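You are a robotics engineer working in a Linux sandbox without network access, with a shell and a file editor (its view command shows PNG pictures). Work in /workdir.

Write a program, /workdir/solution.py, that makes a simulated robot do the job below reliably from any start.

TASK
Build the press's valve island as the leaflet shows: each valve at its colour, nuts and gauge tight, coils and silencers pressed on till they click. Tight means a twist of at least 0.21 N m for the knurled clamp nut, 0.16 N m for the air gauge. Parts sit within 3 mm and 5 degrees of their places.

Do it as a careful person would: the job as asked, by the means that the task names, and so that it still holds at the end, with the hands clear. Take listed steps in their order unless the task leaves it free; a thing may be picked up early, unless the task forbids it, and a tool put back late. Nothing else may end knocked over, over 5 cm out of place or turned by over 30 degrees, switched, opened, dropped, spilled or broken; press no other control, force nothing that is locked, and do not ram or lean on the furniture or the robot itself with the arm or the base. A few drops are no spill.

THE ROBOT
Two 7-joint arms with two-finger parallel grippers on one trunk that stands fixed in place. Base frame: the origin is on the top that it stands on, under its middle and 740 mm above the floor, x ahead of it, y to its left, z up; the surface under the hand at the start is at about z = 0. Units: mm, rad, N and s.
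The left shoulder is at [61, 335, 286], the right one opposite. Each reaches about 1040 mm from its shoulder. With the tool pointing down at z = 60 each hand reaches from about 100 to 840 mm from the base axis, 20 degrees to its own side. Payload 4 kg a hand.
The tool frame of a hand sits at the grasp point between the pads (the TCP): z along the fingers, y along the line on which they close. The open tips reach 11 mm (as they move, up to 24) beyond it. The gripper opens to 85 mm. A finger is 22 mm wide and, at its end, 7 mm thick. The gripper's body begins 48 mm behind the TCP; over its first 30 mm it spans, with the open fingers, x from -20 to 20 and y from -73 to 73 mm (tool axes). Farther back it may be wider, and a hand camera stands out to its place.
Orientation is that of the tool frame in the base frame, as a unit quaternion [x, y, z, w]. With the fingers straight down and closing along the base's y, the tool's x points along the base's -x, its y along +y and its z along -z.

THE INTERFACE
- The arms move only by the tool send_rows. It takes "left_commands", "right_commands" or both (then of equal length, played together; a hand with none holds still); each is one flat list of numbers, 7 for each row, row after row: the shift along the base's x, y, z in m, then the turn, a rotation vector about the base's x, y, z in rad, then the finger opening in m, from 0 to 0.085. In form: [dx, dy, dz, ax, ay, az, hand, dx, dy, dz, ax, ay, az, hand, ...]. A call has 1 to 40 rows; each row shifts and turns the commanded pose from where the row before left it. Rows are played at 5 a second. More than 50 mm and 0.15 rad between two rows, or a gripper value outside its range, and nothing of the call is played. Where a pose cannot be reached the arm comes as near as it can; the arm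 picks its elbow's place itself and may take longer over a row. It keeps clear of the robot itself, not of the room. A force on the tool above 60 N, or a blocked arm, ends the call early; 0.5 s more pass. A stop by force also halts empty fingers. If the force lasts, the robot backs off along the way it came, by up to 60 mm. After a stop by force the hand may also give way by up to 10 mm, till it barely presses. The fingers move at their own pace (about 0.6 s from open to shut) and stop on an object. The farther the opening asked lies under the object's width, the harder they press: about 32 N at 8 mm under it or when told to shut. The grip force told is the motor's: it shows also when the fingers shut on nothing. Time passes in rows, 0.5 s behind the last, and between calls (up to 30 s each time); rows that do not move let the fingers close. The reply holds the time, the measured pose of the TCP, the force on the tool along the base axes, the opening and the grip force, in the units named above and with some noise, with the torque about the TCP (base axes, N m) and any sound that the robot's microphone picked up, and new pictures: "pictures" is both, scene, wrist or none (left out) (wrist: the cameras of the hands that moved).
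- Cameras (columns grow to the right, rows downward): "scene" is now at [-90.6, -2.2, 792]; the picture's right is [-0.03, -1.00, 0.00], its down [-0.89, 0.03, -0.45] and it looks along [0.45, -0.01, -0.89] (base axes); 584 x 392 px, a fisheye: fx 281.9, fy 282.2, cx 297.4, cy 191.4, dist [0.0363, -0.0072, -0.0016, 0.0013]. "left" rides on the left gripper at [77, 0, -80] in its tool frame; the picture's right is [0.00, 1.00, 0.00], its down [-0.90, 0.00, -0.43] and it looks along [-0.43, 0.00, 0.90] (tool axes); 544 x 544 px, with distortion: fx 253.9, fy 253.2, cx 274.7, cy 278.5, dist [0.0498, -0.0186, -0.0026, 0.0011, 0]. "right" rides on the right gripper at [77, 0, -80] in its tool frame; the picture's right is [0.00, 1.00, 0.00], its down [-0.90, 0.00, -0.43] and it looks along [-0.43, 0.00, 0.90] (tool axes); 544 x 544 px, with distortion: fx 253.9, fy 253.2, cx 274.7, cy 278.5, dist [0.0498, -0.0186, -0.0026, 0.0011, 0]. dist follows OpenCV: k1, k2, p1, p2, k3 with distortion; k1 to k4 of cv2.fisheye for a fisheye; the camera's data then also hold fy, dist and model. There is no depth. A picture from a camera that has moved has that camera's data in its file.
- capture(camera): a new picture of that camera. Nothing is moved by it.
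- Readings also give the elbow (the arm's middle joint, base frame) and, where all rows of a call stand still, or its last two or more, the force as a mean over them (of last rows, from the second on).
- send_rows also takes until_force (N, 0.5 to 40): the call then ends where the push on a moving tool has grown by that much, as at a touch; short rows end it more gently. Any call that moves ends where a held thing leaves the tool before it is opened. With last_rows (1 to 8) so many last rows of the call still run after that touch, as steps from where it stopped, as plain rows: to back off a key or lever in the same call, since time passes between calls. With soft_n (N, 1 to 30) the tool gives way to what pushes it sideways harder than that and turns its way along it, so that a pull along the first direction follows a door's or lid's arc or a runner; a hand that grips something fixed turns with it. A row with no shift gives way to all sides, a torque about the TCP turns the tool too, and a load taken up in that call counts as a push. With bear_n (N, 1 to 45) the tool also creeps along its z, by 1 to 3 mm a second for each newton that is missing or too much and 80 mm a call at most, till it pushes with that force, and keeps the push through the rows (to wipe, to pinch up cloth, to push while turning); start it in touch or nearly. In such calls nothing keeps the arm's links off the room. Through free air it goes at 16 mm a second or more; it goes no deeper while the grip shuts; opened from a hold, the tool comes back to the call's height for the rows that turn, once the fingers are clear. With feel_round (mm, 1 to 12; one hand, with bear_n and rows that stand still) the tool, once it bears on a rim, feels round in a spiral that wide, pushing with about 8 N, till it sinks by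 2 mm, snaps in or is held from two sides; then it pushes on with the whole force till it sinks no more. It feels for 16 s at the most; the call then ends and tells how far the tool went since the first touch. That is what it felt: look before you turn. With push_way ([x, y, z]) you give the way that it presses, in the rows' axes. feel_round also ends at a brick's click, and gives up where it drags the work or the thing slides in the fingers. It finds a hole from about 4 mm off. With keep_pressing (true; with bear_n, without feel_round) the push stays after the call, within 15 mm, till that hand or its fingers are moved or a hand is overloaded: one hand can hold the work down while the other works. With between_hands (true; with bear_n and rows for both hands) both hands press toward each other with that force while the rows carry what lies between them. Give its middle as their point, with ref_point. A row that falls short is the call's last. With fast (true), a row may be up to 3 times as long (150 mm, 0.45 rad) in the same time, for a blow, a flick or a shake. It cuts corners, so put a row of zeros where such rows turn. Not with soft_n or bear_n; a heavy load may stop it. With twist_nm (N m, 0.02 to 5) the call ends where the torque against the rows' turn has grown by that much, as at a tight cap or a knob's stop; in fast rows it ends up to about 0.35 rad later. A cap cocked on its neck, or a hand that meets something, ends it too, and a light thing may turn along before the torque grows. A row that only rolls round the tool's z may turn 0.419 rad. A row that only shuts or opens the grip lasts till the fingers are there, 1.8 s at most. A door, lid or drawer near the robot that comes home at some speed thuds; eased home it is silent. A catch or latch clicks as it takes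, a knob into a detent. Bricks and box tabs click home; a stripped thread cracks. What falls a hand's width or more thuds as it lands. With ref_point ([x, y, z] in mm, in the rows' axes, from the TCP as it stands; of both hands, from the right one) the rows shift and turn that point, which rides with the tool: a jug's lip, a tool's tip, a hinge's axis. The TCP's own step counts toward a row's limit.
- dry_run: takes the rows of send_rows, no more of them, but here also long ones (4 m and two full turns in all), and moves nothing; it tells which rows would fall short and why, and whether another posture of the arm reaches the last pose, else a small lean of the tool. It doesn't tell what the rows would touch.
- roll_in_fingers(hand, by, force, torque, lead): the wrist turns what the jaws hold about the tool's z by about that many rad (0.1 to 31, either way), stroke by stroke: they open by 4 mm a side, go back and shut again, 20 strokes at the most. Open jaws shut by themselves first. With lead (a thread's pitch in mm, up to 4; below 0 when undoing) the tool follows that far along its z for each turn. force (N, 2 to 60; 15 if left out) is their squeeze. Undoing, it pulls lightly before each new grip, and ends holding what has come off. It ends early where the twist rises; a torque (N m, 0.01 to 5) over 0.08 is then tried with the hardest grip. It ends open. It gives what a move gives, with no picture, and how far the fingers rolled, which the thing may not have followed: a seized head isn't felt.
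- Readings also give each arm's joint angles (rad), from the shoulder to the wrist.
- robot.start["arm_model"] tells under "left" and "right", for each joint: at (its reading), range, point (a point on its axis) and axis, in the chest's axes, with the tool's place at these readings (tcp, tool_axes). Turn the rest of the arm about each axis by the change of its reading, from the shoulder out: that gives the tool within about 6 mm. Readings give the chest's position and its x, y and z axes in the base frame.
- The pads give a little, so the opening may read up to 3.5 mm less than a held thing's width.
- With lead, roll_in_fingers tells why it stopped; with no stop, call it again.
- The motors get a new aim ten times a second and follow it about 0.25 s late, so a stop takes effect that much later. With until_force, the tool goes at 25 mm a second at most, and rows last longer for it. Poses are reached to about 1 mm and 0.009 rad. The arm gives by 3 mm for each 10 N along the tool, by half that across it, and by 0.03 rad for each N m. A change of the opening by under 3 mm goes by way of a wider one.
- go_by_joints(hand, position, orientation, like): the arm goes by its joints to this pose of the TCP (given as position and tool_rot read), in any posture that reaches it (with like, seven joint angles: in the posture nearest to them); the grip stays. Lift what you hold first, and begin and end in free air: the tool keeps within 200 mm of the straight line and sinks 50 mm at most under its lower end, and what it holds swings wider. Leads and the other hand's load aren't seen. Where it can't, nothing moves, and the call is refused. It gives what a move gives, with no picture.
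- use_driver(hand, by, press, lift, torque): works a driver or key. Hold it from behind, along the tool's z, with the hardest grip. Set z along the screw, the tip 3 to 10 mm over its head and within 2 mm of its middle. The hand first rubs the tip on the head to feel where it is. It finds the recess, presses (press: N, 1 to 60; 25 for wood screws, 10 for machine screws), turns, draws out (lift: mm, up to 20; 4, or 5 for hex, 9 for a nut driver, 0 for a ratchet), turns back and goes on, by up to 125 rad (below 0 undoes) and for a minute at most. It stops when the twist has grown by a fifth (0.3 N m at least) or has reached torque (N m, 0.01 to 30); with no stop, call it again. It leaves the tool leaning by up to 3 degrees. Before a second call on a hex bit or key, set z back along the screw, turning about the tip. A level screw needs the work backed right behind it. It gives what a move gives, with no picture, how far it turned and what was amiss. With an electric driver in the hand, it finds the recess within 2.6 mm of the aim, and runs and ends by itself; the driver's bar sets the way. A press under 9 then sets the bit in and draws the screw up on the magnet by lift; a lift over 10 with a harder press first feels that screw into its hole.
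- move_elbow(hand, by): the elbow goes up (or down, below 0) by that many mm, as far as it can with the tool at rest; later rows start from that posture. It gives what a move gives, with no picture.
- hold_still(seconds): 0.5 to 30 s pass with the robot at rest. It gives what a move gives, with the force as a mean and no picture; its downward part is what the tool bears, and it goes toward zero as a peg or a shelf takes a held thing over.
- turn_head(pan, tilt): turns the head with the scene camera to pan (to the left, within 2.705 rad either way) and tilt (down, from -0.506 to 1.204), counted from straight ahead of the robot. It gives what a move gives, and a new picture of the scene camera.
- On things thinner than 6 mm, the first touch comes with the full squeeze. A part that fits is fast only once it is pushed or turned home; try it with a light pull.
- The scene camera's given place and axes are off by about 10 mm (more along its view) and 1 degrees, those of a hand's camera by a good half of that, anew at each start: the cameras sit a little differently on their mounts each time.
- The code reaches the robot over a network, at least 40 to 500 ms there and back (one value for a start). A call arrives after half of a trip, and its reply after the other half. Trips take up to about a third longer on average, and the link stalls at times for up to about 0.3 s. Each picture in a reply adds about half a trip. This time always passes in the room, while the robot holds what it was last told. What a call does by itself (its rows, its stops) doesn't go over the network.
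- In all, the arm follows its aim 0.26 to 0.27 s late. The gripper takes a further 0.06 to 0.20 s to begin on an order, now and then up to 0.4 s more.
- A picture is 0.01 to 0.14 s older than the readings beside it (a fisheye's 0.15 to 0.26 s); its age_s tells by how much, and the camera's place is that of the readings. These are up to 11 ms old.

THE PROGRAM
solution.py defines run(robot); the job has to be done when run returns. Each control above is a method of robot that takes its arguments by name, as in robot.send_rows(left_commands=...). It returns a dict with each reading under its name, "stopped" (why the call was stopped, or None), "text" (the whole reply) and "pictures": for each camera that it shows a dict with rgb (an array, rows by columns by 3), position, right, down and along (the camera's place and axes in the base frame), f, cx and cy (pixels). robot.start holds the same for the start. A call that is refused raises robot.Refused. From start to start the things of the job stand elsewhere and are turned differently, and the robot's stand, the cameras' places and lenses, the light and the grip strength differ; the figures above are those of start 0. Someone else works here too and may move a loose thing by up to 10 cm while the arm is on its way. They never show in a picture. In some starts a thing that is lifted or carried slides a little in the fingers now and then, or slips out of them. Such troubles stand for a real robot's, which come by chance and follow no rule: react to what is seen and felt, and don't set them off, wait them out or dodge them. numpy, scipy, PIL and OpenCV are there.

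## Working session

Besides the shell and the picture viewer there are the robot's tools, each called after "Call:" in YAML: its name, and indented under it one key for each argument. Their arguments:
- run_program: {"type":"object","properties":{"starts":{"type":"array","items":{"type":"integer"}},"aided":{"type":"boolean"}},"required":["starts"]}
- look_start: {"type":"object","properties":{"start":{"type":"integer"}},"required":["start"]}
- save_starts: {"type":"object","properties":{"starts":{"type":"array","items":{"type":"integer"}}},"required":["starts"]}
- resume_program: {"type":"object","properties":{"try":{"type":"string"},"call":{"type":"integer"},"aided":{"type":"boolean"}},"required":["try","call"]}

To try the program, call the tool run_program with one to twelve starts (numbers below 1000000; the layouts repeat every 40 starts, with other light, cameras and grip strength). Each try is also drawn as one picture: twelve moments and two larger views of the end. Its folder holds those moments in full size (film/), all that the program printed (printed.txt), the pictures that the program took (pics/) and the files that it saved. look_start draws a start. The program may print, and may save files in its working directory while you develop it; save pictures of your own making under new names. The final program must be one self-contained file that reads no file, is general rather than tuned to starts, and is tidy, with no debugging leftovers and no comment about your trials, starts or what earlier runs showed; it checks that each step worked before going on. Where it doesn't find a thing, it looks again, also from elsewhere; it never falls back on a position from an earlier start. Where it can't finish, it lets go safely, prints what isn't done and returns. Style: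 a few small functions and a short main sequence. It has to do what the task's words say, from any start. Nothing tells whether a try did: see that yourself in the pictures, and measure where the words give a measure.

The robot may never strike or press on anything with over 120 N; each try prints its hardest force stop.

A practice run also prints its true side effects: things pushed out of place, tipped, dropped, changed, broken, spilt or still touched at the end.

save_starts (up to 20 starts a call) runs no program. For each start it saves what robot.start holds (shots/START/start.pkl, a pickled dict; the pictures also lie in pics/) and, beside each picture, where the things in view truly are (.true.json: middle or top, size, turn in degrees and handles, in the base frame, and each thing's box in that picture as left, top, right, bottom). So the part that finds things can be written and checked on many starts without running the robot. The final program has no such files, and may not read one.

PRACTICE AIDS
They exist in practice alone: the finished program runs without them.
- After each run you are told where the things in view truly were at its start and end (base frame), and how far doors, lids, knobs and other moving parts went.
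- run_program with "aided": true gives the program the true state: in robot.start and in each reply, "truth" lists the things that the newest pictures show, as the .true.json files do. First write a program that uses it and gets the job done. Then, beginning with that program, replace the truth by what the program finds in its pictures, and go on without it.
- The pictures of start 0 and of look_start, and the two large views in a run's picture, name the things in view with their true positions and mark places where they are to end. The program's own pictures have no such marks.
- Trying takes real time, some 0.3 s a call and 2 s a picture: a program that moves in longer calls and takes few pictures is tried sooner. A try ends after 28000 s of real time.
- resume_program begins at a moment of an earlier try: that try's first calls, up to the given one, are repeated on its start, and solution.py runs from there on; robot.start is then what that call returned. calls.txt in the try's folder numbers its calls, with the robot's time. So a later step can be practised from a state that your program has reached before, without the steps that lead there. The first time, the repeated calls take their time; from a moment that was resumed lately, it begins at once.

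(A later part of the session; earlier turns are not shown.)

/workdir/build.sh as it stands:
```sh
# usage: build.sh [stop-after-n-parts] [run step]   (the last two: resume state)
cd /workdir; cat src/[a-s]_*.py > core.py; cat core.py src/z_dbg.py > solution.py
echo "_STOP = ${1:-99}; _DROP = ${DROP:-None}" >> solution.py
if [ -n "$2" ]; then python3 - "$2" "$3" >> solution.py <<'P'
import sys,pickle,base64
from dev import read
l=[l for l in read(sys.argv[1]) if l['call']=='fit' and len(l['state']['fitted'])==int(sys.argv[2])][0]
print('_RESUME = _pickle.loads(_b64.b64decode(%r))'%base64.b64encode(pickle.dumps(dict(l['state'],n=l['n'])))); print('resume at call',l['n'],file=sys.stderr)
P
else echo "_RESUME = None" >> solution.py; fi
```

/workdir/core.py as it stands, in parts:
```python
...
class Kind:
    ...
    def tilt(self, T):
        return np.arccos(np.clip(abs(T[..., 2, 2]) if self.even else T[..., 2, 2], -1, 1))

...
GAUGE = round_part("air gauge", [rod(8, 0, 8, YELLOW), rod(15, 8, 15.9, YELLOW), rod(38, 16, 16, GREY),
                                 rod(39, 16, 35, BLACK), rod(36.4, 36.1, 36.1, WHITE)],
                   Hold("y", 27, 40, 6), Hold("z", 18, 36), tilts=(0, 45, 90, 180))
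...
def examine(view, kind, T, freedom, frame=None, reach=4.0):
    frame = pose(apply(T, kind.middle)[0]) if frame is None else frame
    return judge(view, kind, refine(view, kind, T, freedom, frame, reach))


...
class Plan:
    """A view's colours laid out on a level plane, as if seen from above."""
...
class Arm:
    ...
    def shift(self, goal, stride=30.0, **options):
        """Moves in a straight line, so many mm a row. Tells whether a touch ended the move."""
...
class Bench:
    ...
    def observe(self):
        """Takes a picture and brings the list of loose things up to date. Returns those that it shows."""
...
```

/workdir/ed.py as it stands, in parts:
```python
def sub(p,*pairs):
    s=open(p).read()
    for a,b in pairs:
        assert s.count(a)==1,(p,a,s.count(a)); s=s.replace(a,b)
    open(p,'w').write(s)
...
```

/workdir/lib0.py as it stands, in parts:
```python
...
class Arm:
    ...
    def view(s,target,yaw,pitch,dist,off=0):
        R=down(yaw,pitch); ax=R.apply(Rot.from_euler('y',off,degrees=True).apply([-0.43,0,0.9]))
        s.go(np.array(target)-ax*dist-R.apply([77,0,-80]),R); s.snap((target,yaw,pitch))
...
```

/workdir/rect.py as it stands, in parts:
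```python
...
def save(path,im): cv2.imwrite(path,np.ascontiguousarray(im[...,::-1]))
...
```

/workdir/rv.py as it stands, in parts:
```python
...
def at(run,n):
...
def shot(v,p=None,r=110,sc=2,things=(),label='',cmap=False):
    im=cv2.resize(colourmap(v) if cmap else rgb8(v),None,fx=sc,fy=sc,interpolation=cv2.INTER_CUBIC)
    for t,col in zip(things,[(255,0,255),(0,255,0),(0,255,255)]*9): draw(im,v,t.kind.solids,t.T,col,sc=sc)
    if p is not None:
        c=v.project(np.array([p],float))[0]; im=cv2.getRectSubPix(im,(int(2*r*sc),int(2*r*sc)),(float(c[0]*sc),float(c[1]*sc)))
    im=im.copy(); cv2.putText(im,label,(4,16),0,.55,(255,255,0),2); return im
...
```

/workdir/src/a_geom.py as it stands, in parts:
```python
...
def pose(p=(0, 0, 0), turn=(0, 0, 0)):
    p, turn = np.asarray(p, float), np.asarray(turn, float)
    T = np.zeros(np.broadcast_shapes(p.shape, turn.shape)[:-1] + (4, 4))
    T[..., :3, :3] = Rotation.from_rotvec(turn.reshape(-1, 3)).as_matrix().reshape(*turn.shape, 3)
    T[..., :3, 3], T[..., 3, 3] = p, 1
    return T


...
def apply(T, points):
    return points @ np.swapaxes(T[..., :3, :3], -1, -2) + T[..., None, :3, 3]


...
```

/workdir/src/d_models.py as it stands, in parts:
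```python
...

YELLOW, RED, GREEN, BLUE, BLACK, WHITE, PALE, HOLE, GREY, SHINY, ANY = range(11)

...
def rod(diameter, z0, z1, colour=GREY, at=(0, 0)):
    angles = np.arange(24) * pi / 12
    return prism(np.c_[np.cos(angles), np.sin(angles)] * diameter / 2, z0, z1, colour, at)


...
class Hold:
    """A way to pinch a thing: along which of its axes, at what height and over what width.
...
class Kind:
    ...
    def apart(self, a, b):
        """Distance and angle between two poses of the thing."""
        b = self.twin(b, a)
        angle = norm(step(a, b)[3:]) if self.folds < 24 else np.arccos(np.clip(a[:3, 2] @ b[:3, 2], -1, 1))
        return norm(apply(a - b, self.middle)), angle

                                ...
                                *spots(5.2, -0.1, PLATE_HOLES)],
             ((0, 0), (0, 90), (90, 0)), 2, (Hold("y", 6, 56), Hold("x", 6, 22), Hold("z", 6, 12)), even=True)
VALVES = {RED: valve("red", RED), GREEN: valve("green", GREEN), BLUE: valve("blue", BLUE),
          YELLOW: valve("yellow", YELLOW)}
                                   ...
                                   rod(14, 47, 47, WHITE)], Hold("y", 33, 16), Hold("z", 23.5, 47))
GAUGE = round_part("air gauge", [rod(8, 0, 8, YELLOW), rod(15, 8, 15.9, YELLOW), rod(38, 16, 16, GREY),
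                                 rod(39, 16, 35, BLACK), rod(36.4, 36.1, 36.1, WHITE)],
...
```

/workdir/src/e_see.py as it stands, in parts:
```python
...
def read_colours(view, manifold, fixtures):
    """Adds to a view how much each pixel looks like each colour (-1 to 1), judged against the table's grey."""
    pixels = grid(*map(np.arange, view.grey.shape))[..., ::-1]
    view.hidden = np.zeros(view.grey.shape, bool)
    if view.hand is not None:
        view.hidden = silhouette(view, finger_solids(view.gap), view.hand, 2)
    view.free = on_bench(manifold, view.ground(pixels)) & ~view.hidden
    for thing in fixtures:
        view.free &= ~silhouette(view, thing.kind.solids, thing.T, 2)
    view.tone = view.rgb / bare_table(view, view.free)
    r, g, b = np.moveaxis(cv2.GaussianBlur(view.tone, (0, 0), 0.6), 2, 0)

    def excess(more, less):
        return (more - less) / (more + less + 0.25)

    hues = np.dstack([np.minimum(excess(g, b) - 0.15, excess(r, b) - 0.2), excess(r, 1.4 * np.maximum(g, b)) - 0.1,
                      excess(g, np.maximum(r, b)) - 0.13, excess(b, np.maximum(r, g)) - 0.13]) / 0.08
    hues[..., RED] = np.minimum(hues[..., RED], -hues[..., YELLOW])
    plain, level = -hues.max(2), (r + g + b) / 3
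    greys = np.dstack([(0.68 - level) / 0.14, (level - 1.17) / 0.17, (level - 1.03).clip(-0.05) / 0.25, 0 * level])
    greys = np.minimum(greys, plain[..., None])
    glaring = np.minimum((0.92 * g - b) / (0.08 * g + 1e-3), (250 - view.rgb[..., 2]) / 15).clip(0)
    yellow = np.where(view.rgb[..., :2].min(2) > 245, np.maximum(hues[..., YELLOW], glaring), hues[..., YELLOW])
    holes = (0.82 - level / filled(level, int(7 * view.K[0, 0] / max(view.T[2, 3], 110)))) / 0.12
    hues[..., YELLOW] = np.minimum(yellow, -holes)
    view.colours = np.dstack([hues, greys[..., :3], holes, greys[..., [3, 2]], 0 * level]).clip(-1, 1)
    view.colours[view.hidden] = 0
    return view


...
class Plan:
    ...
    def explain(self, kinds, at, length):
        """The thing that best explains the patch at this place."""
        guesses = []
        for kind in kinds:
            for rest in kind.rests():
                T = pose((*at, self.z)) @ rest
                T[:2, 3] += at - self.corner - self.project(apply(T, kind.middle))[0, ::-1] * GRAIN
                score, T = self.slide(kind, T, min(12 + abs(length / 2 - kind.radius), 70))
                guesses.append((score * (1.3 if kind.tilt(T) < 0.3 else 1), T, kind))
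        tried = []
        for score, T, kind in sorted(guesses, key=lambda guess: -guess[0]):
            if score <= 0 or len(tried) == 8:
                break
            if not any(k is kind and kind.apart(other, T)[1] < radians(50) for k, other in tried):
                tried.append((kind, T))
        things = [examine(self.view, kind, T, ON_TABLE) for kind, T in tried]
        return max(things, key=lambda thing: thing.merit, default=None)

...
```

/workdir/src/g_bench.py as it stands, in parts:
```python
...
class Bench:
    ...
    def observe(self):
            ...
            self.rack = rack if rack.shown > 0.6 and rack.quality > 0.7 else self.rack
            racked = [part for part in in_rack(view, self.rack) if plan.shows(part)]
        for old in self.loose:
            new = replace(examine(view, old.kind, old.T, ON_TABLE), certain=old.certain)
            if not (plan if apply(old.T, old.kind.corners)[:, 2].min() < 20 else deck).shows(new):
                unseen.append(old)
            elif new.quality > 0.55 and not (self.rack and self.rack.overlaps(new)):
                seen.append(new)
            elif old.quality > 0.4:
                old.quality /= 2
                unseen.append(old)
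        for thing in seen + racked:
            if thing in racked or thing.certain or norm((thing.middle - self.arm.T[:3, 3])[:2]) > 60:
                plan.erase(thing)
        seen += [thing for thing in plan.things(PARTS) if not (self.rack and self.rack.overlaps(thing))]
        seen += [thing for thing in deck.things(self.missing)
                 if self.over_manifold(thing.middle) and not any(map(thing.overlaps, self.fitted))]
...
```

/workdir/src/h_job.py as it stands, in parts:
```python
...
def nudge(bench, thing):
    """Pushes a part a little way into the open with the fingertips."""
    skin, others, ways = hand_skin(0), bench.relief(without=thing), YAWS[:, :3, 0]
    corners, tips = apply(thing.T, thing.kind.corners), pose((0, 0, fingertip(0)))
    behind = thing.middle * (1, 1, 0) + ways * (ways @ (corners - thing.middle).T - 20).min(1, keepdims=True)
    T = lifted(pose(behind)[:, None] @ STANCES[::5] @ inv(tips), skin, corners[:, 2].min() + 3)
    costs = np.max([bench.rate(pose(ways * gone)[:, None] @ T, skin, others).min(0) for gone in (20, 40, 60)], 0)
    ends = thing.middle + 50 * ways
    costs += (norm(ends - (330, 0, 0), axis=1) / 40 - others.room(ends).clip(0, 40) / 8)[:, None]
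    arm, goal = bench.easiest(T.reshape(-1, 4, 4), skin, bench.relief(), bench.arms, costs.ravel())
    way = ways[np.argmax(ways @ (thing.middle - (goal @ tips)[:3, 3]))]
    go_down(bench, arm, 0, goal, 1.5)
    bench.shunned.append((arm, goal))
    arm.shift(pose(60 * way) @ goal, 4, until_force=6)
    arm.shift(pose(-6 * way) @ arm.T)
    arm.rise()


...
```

View /workdir/pics/m.png

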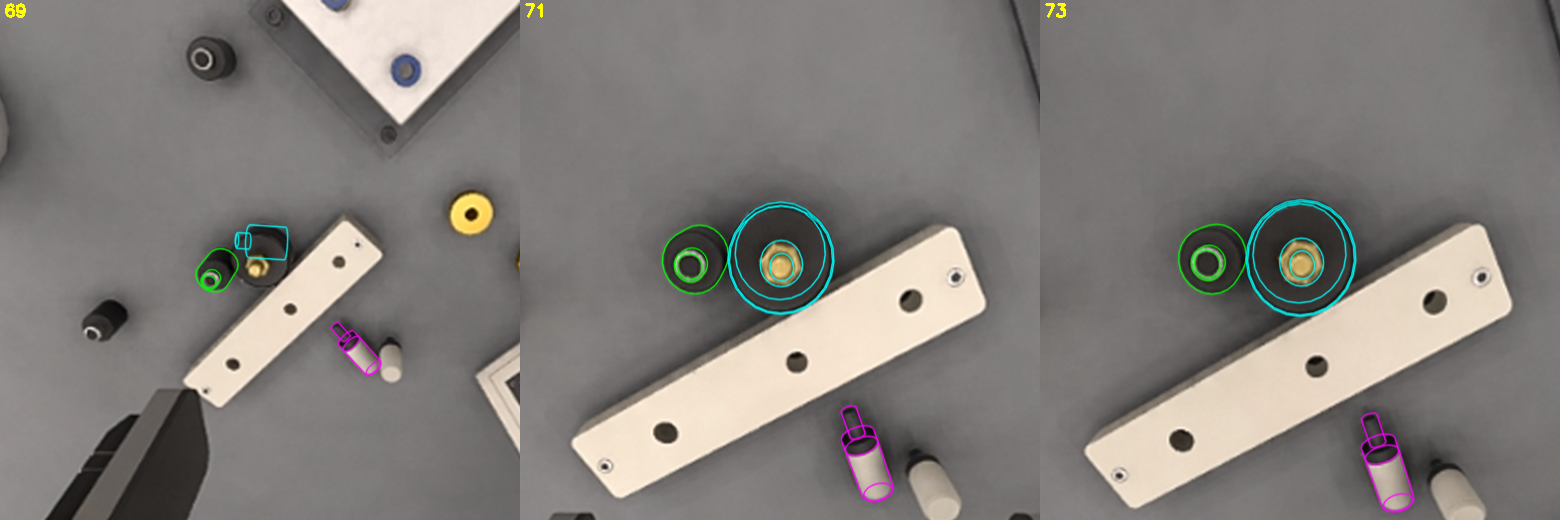

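```bash
cd /workdir && python3 - <<'E'
from ed import *
sub('src/g_bench.py',("elif old.quality > 0.4:","elif old.quality > 0.4 and new.gain > -200:"))
sub('src/h_job.py',("""    arm.shift(pose(60 * way) @ goal, 4, until_force=6)
""","""    arm.shift(pose(60 * way) @ goal, 4, until_force=6)
    thing.quality = 0.4
"""))
sub('src/d_models.py',("""             ((0, 0), (0, 90), (90, 0)), 2, (Hold("y", 6, 56), Hold("x", 6, 22), Hold("z", 6, 12)), even=True)""",
"""             ((0, 0), (0, 90), (90, 0)), 2,
             (Hold("y", 6, 56), Hold("x", 6, 22), Hold("z", 6, 12), Hold("y", 10.5, 56, 3)), even=True)"""))
E
sh build.sh; time python3 t25.py '018*' 130 | grep -v '^$' | tail -50
```

```text
start1 #33 FALSE throttle plate [396. 388.   6.] t0 q0.79 near yellow valve 25 t0 dist 446
start1 #33 FALSE clamp nut [129. 158.   7.] t0 q0.76 near throttle plate 17 t0 dist 437
start1 #33 MISS throttle plate [115. 148.   6.] t0 dist 443
start1 #33 MISS yellow valve [379. 391.  24.] t0 dist 421
start13 #39 FALSE blue valve [224. 489.  24.] t0 q0.76 near blue valve 10 t0 dist 441
start13 #39 MISS blue valve [220. 480.  24.] t0 dist 434
start13 #45 MISS white silencer [ 305. -220.   28.] t0 dist 372
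start14 #51 MISS white silencer [ 381. -289.   24.] t0 dist 321
start18 #37 FALSE coil [149. 434.  11.] t90 q0.61 near blue valve 27 t0 dist 409
start21 #44 FALSE air gauge [ 360. -107.   18.] t0 q0.56 near white silencer 44 t0 dist 339
start21 #54 MISS white silencer [ 382. -145.   24.] t0 dist 255
start21 #115 MISS black clamp bar [208. 463.   5.] t0 dist 250
start21 #129 MISS white silencer [ 382. -145.   24.] t0 dist 275
start24 #43 FALSE coil [ 252. -282.   11.] t90 q0.81 near air gauge 11 t90 dist 458
start24 #45 FALSE air gauge [ 307. -154.   18.] t0 q0.55 near white silencer 76 t0 dist 348
start4 #33 FALSE green valve [474. 355.  24.] t0 q0.80 near green valve 12 t0 dist 485
start4 #44 FALSE coil [ 130. -146.   11.] t90 q1.00 near black coil 7 t0 dist 481
start4 #44 FALSE silencer [379. -92.  24.] t0 q0.63 near knurled clamp nut 18 t0 dist 336
start4 #44 MISS knurled clamp nut [373. -98.   7.] t0 dist 354
start5 #32 FALSE blue valve [445. 346.  24.] t0 q0.91 near blue valve 11 t0 dist 459
start5 #87 MISS black clamp bar [525. 325.   5.] t0 dist 243
start7 #43 FALSE red valve [477. 179.  24.] t0 q0.77 near red valve 11 t0 dist 479
start7 #60 FALSE coil [ 403. -466.   11.] t90 q0.58 near air gauge 16 t180 dist 208
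start7 #60 MISS air gauge [ 389. -465.   18.] t180 dist 203
start7 #64 FALSE coil [ 403. -462.   11.] t90 q0.66 near air gauge 16 t180 dist 336
start7 #64 MISS air gauge [ 389. -465.   18.] t180 dist 331
start7 #86 MISS black clamp bar [442.  26.   5.] t0 dist 243
start8 #32 FALSE air gauge [ 56. -47.  20.] t90 q0.65 near black coil 201 t0 dist 391
start8 #36 FALSE blue valve [371. 159.  24.] t0 q0.78 near blue valve 11 t0 dist 457
start8 #40 FALSE coil [ 203. -483.   11.] t90 q0.68 near air gauge 13 t180 dist 440
start8 #40 MISS air gauge [ 210. -492.   18.] t180 dist 442
Counter({'ok': 725, 'false': 17, 'miss': 14})
real	6m1.417s
user	11m37.864s
sys	0m5.568s
```

```bash
cd /workdir && cat > t40.py <<'E'
from rv import *
ims=[]
for run,n,p in [('018_start7',60,(389,-465,18)),('018_start7',64,(389,-465,18)),('018_start8',40,(210,-492,18)),('018_start21',115,(208,463,5)),('018_start5',87,(525,325,5)),('018_start7',86,(442,26,5))]:
    b,v=at(run,n); p=np.array(p,float); b.loose=[]; b.observe()
    near=[t for t in b.loose if np.linalg.norm(t.middle-p)<40]
    g=S.examine(v,S.GAUGE,S.pose((*p[:2],0))@S.GAUGE.ways[3],S.ON_TABLE)
    print(n,[(t.kind.name,round(t.quality,2),round(t.gain)) for t in near],'gauge',round(g.quality,2),round(g.gain))
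    r=50 if p[2]>10 else 200
    ims+=[shot(v,p,r=r,sc=195/r,things=near+[g][:r<60],label=str(n)),shot(v,p,r=r,sc=195/r,cmap=True)]
save('pics/m.png',mont(ims,4))
E
python3 t40.py
```

```text
60 [('coil', np.float64(0.58), 542)] gauge 0.66 778
64 [('coil', np.float64(0.66), 634)] gauge 0.87 963
40 [('coil', np.float64(0.68), 1295)] gauge 0.91 1850
115 [] gauge 0.05 -1209
87 [] gauge 0.07 -1200
86 [] gauge 0.02 -2003
```

View /workdir/pics/m.png

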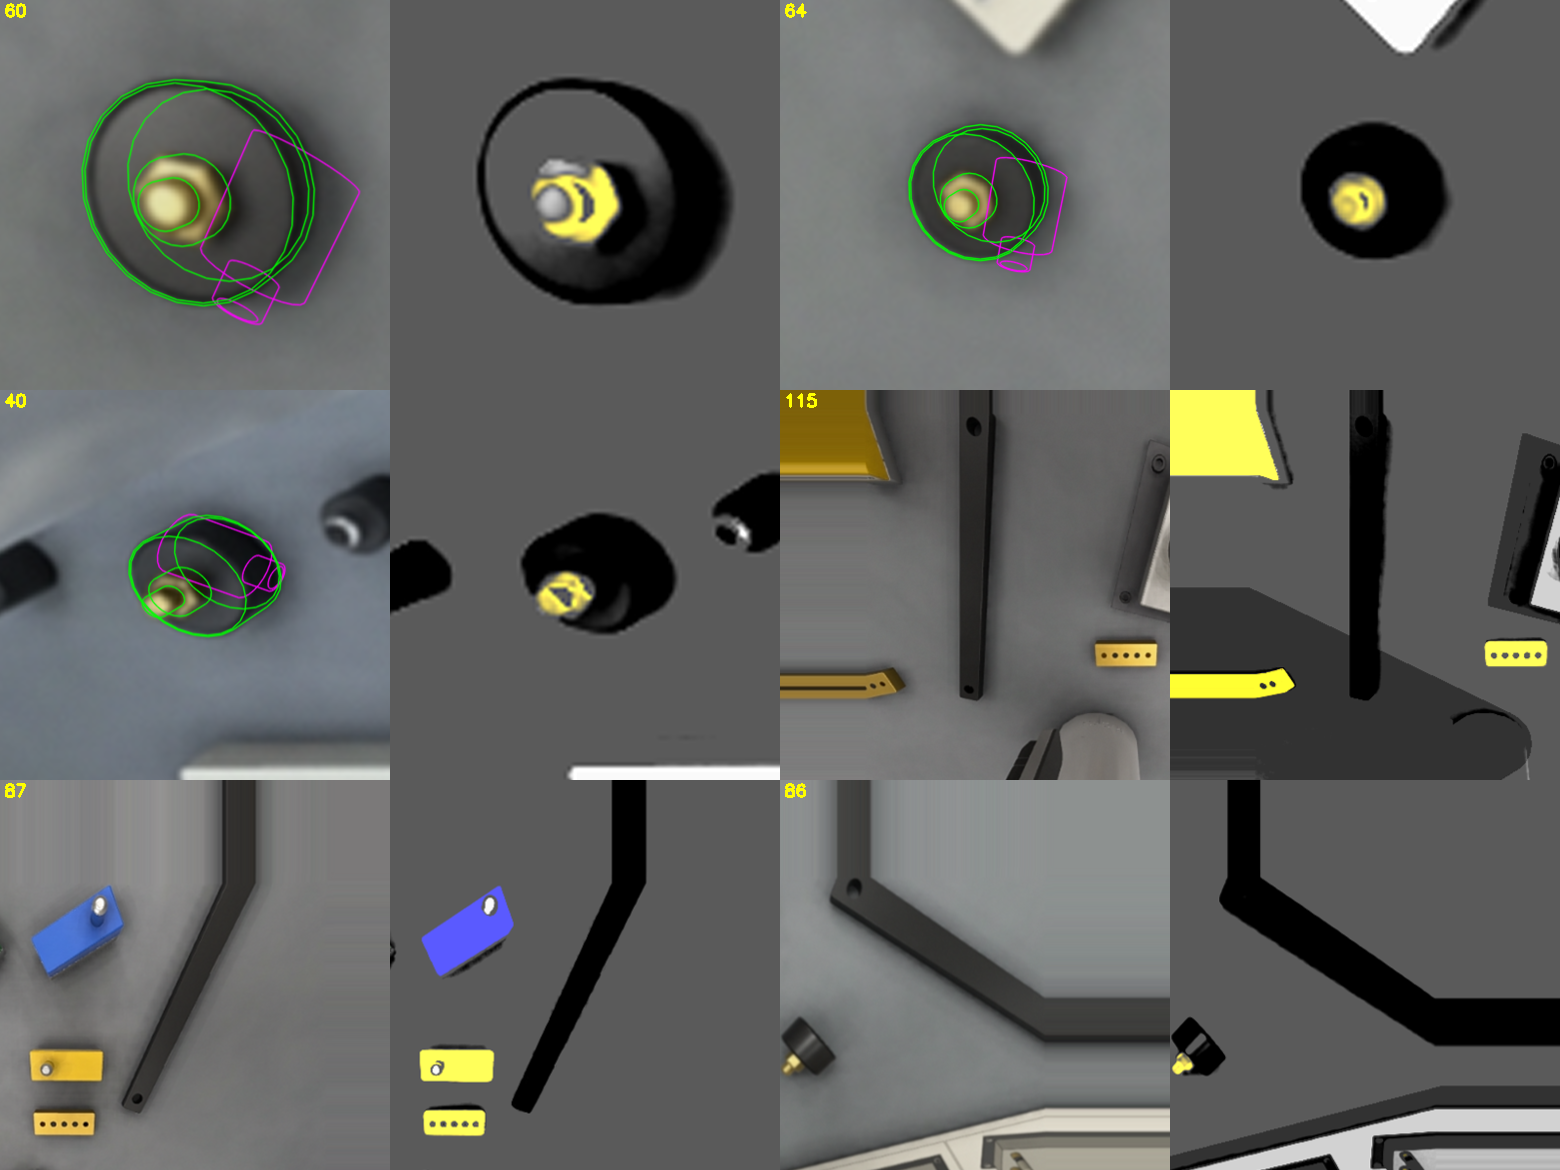

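```bash
cd /workdir && cat > t41.py <<'E'
from rv import *
for run,n,p in [('018_start7',60,(389,-465,18)),('018_start7',64,(389,-465,18)),('018_start8',40,(210,-492,18))]:
    b,v=at(run,n); p=np.array(p,float); b.loose=[]
    oe=S.examine; ox=S.Plan.explain
    def ex(view,kind,T,*a,**k):
        r=oe(view,kind,T,*a,**k)
        if np.linalg.norm(r.middle-p)<40: print('    ',kind.name,round(np.degrees(kind.tilt(T))),(S.apply(T,kind.middle)[0]-p).round(),'->',(r.middle-p).round(),round(r.quality,2),round(r.gain))
        return r
    def xp(s,kinds,at_,length):
        if np.linalg.norm(at_-p[:2])<50: print(n,'patch',[k.name[:6] for k in kinds],at_-p[:2],round(length))
        return ox(s,kinds,at_,length)
    S.examine=ex; S.Plan.explain=xp; b.observe(); S.examine=oe; S.Plan.explain=ox
E
python3 t41.py
```

```text
60 patch ['clamp ', 'coil', 'silenc', 'air ga'] [ 8.6 -3.2] 62
     coil 0 [15.  2. -2.] -> [16. -0. -2.] 0.53 333
     coil 90 [14. -1. -7.] -> [14. -1. -7.] 0.58 542
     coil 180 [17.  4. -2.] -> [17.  2. -2.] 0.53 478
     coil 90 [10.  6. -7.] -> [13.  5. -7.] 0.55 387
     coil 90 [ 9. -2. -7.] -> [ 8. -4. -7.] 0.48 417
     coil 90 [17.  1. -7.] -> [19.  3. -7.] 0.49 297
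     coil 90 [17.  8. -7.] -> [20.  9. -7.] 0.31 150
     air gauge 90 [ 7. -0.  2.] -> [10.  1.  2.] 0.29 153
60 patch ['coil', 'silenc', 'air ga'] [ -6.4 -21.7] 20
64 patch ['clamp ', 'coil', 'silenc', 'air ga'] [ 0.6 -2. ] 67
     coil 90 [12.  3. -7.] -> [14.  3. -7.] 0.66 634
     coil 90 [ 5. 10. -7.] -> [ 4. 11. -7.] 0.65 620
     coil 0 [11.  7. -2.] -> [14.  7. -2.] 0.56 370
     coil 90 [ 5. 10. -7.] -> [ 4. 10. -7.] 0.64 586
     coil 90 [-4.  9. -7.] -> [-3.  9. -7.] 0.62 635
     coil 180 [11. 10. -2.] -> [15.  9. -2.] 0.64 543
     coil 90 [10. 14. -7.] -> [15. 12. -7.] 0.43 298
     air gauge 90 [4. 3. 2.] -> [2. 3. 2.] 0.38 347
64 patch ['clamp ', 'coil', 'silenc', 'air ga'] [-9.9 -6.9] 58
     coil 90 [-9. -7. -7.] -> [-9. -6. -7.] 0.51 351
     coil 180 [-8.  4. -2.] -> [-8.  4. -2.] 0.6 438
     coil 90 [-5.  7. -7.] -> [-5.  8. -7.] 0.55 385
     coil 0 [-8.  0. -2.] -> [-9.  0. -2.] 0.58 350
     silencer 180 [-11.  10.   6.] -> [-10.   9.   6.] 0.45 195
     coil 90 [-10.   6.  -7.] -> [-6.  6. -7.] 0.6 597
     coil 90 [-9. -1. -7.] -> [-9. -3. -7.] 0.46 216
     coil 90 [-3. -8. -7.] -> [-7. -8. -7.] 0.33 52
64 patch ['coil', 'silenc', 'air ga'] [ -4.2 -20.9] 33
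     silencer 90 [-17. -20. -10.] -> [-17. -20. -10.] 0.17 -201
     silencer 90 [  7. -27. -10.] -> [  6. -25. -10.] 0.18 -166
40 patch ['clamp ', 'coil', 'silenc', 'air ga'] [ 1.7 -5.2] 74
     coil 90 [-10.   4.  -7.] -> [-10.   2.  -7.] 0.61 1340
     coil 90 [ 2.  9. -7.] -> [ 1. 10. -7.] 0.56 1278
     coil 90 [-7. 11. -7.] -> [-7.  9. -7.] 0.68 1295
     coil 90 [-7.  9. -7.] -> [-6. 10. -7.] 0.67 1242
     coil 0 [-11.   3.  -2.] -> [-8. -4. -2.] 0.62 865
     coil 180 [-13.  14.  -2.] -> [-12.   5.  -2.] 0.64 1136
     clamp bar 0 [  1. -34. -13.] -> [ -4. -36. -13.] 0.3 709
     air gauge 45 [-12.  21.  -2.] -> [-10.  16.  -2.] 0.41 771
40 patch ['coil', 'silenc', 'air ga'] [20.4 -9.5] 41
     silencer 90 [ 24.  -6. -10.] -> [ 25.  -8. -10.] 0.29 172
     coil 90 [ 6.  7. -7.] -> [ 7.  4. -7.] 0.63 1169
     silencer 90 [ 18. -12. -10.] -> [ 20. -14. -10.] 0.36 276
     coil 90 [ 6.  9. -7.] -> [ 1. 10. -7.] 0.58 1243
     coil 180 [-0. 17. -2.] -> [ 2. 12. -2.] 0.68 1029
     silencer 180 [-1. 22.  6.] -> [ 2. 17.  6.] 0.38 285
     coil 90 [ 3. 12. -7.] -> [ 3.  8. -7.] 0.58 780
     coil 0 [ 3. 10. -2.] -> [ 6.  4. -2.] 0.63 829
40 patch ['coil', 'silenc', 'air ga'] [  1.9 -33.1] 17
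```

```bash
cd /workdir && python3 - <<'E'
from ed import *
sub('src/d_models.py',("GREY, SHINY, ANY = range(11)","GREY, SHINY, DARK, ANY = range(12)"),("rod(38, 16, 16, GREY)","rod(38, 16, 16, DARK)"))
sub('src/e_see.py',("""    view.colours = np.dstack([hues, greys[..., :3], holes, greys[..., [3, 2]], 0 * level]).clip(-1, 1)
""","""    dark = greys[..., [0, 3]].max(2)
    view.colours = np.dstack([hues, greys[..., :3], holes, greys[..., [3, 2]], dark, 0 * level]).clip(-1, 1)
"""),
("""            if not any(k is kind and kind.apart(other, T)[1] < radians(50) for k, other in tried):
""","""            alike = [other for k, other in tried if k is kind]
            if len(alike) < 6 and all(kind.apart(other, T)[1] > radians(50) for other in alike):
"""),("len(tried) == 8","len(tried) == 9"))
E
sh build.sh; python3 t41.py | grep -v "coil 9\|silencer"; time python3 t25.py '018*' 130 | grep -v '^$' | tail -50
```

```text
60 patch ['clamp ', 'coil', 'silenc', 'air ga'] [ 8.6 -3.2] 62
     air gauge 180 [-1. -1.  0.] -> [-1. -0.  0.] 0.78 1452
     coil 0 [15.  2. -2.] -> [16. -0. -2.] 0.53 333
     coil 180 [17.  4. -2.] -> [17.  2. -2.] 0.53 478
     air gauge 90 [ 7. -0.  2.] -> [10.  1.  2.] 0.29 153
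64 patch ['clamp ', 'coil', 'silenc', 'air ga'] [ 0.6 -2. ] 67
     air gauge 180 [0. 1. 0.] -> [-0. -1.  0.] 0.87 2188
     coil 0 [11.  7. -2.] -> [14.  7. -2.] 0.56 370
     coil 180 [11. 10. -2.] -> [15.  9. -2.] 0.64 543
     air gauge 90 [4. 3. 2.] -> [2. 3. 2.] 0.38 352
     air gauge 90 [-1. 12.  2.] -> [0. 6. 2.] 0.38 339
40 patch ['clamp ', 'coil', 'silenc', 'air ga'] [ 1.7 -5.2] 74
     air gauge 180 [-1.  0.  0.] -> [-1. -1.  0.] 0.9 3004
     coil 0 [-11.   3.  -2.] -> [-8. -4. -2.] 0.62 865
     coil 180 [-13.  14.  -2.] -> [-12.   5.  -2.] 0.64 1136
     clamp bar 0 [  1. -34. -13.] -> [ -4. -36. -13.] 0.3 709
     air gauge 45 [-12.  21.  -2.] -> [-10.  16.  -2.] 0.41 779
start1 #33 FALSE throttle plate [396. 388.   6.] t0 q0.79 near yellow valve 25 t0 dist 446
start1 #33 FALSE clamp nut [129. 158.   7.] t0 q0.76 near throttle plate 17 t0 dist 437
start1 #33 MISS throttle plate [115. 148.   6.] t0 dist 443
start1 #33 MISS yellow valve [379. 391.  24.] t0 dist 421
start13 #39 FALSE blue valve [224. 489.  24.] t0 q0.76 near blue valve 10 t0 dist 441
start13 #39 MISS blue valve [220. 480.  24.] t0 dist 434
start13 #45 MISS white silencer [ 305. -220.   28.] t0 dist 372
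start14 #51 MISS white silencer [ 381. -289.   24.] t0 dist 321
start18 #37 FALSE coil [149. 434.  11.] t90 q0.61 near blue valve 27 t0 dist 409
start21 #44 FALSE air gauge [ 360. -107.   18.] t0 q0.56 near white silencer 44 t0 dist 339
start21 #54 MISS white silencer [ 382. -145.   24.] t0 dist 255
start21 #115 MISS black clamp bar [208. 463.   5.] t0 dist 250
start21 #129 MISS white silencer [ 382. -145.   24.] t0 dist 275
start24 #43 FALSE coil [ 252. -282.   11.] t90 q0.81 near air gauge 11 t90 dist 458
start24 #45 FALSE air gauge [ 307. -154.   18.] t0 q0.55 near white silencer 76 t0 dist 348
start4 #33 FALSE green valve [474. 355.  24.] t0 q0.80 near green valve 12 t0 dist 485
start4 #44 FALSE coil [ 130. -146.   11.] t90 q1.00 near black coil 7 t0 dist 481
start4 #44 FALSE silencer [379. -92.  24.] t0 q0.63 near knurled clamp nut 18 t0 dist 336
start4 #44 MISS knurled clamp nut [373. -98.   7.] t0 dist 354
start5 #32 FALSE blue valve [445. 346.  24.] t0 q0.91 near blue valve 11 t0 dist 459
start5 #87 MISS black clamp bar [525. 325.   5.] t0 dist 243
start7 #43 FALSE red valve [477. 179.  24.] t0 q0.77 near red valve 11 t0 dist 479
start7 #86 MISS black clamp bar [442.  26.   5.] t0 dist 243
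start8 #32 FALSE air gauge [ 56. -46.  20.] t90 q0.58 near black coil 201 t0 dist 391
start8 #36 FALSE blue valve [371. 159.  24.] t0 q0.78 near blue valve 11 t0 dist 457
Counter({'ok': 729, 'false': 14, 'miss': 11})
real	6m33.641s
user	12m36.509s
sys	0m6.408s
```

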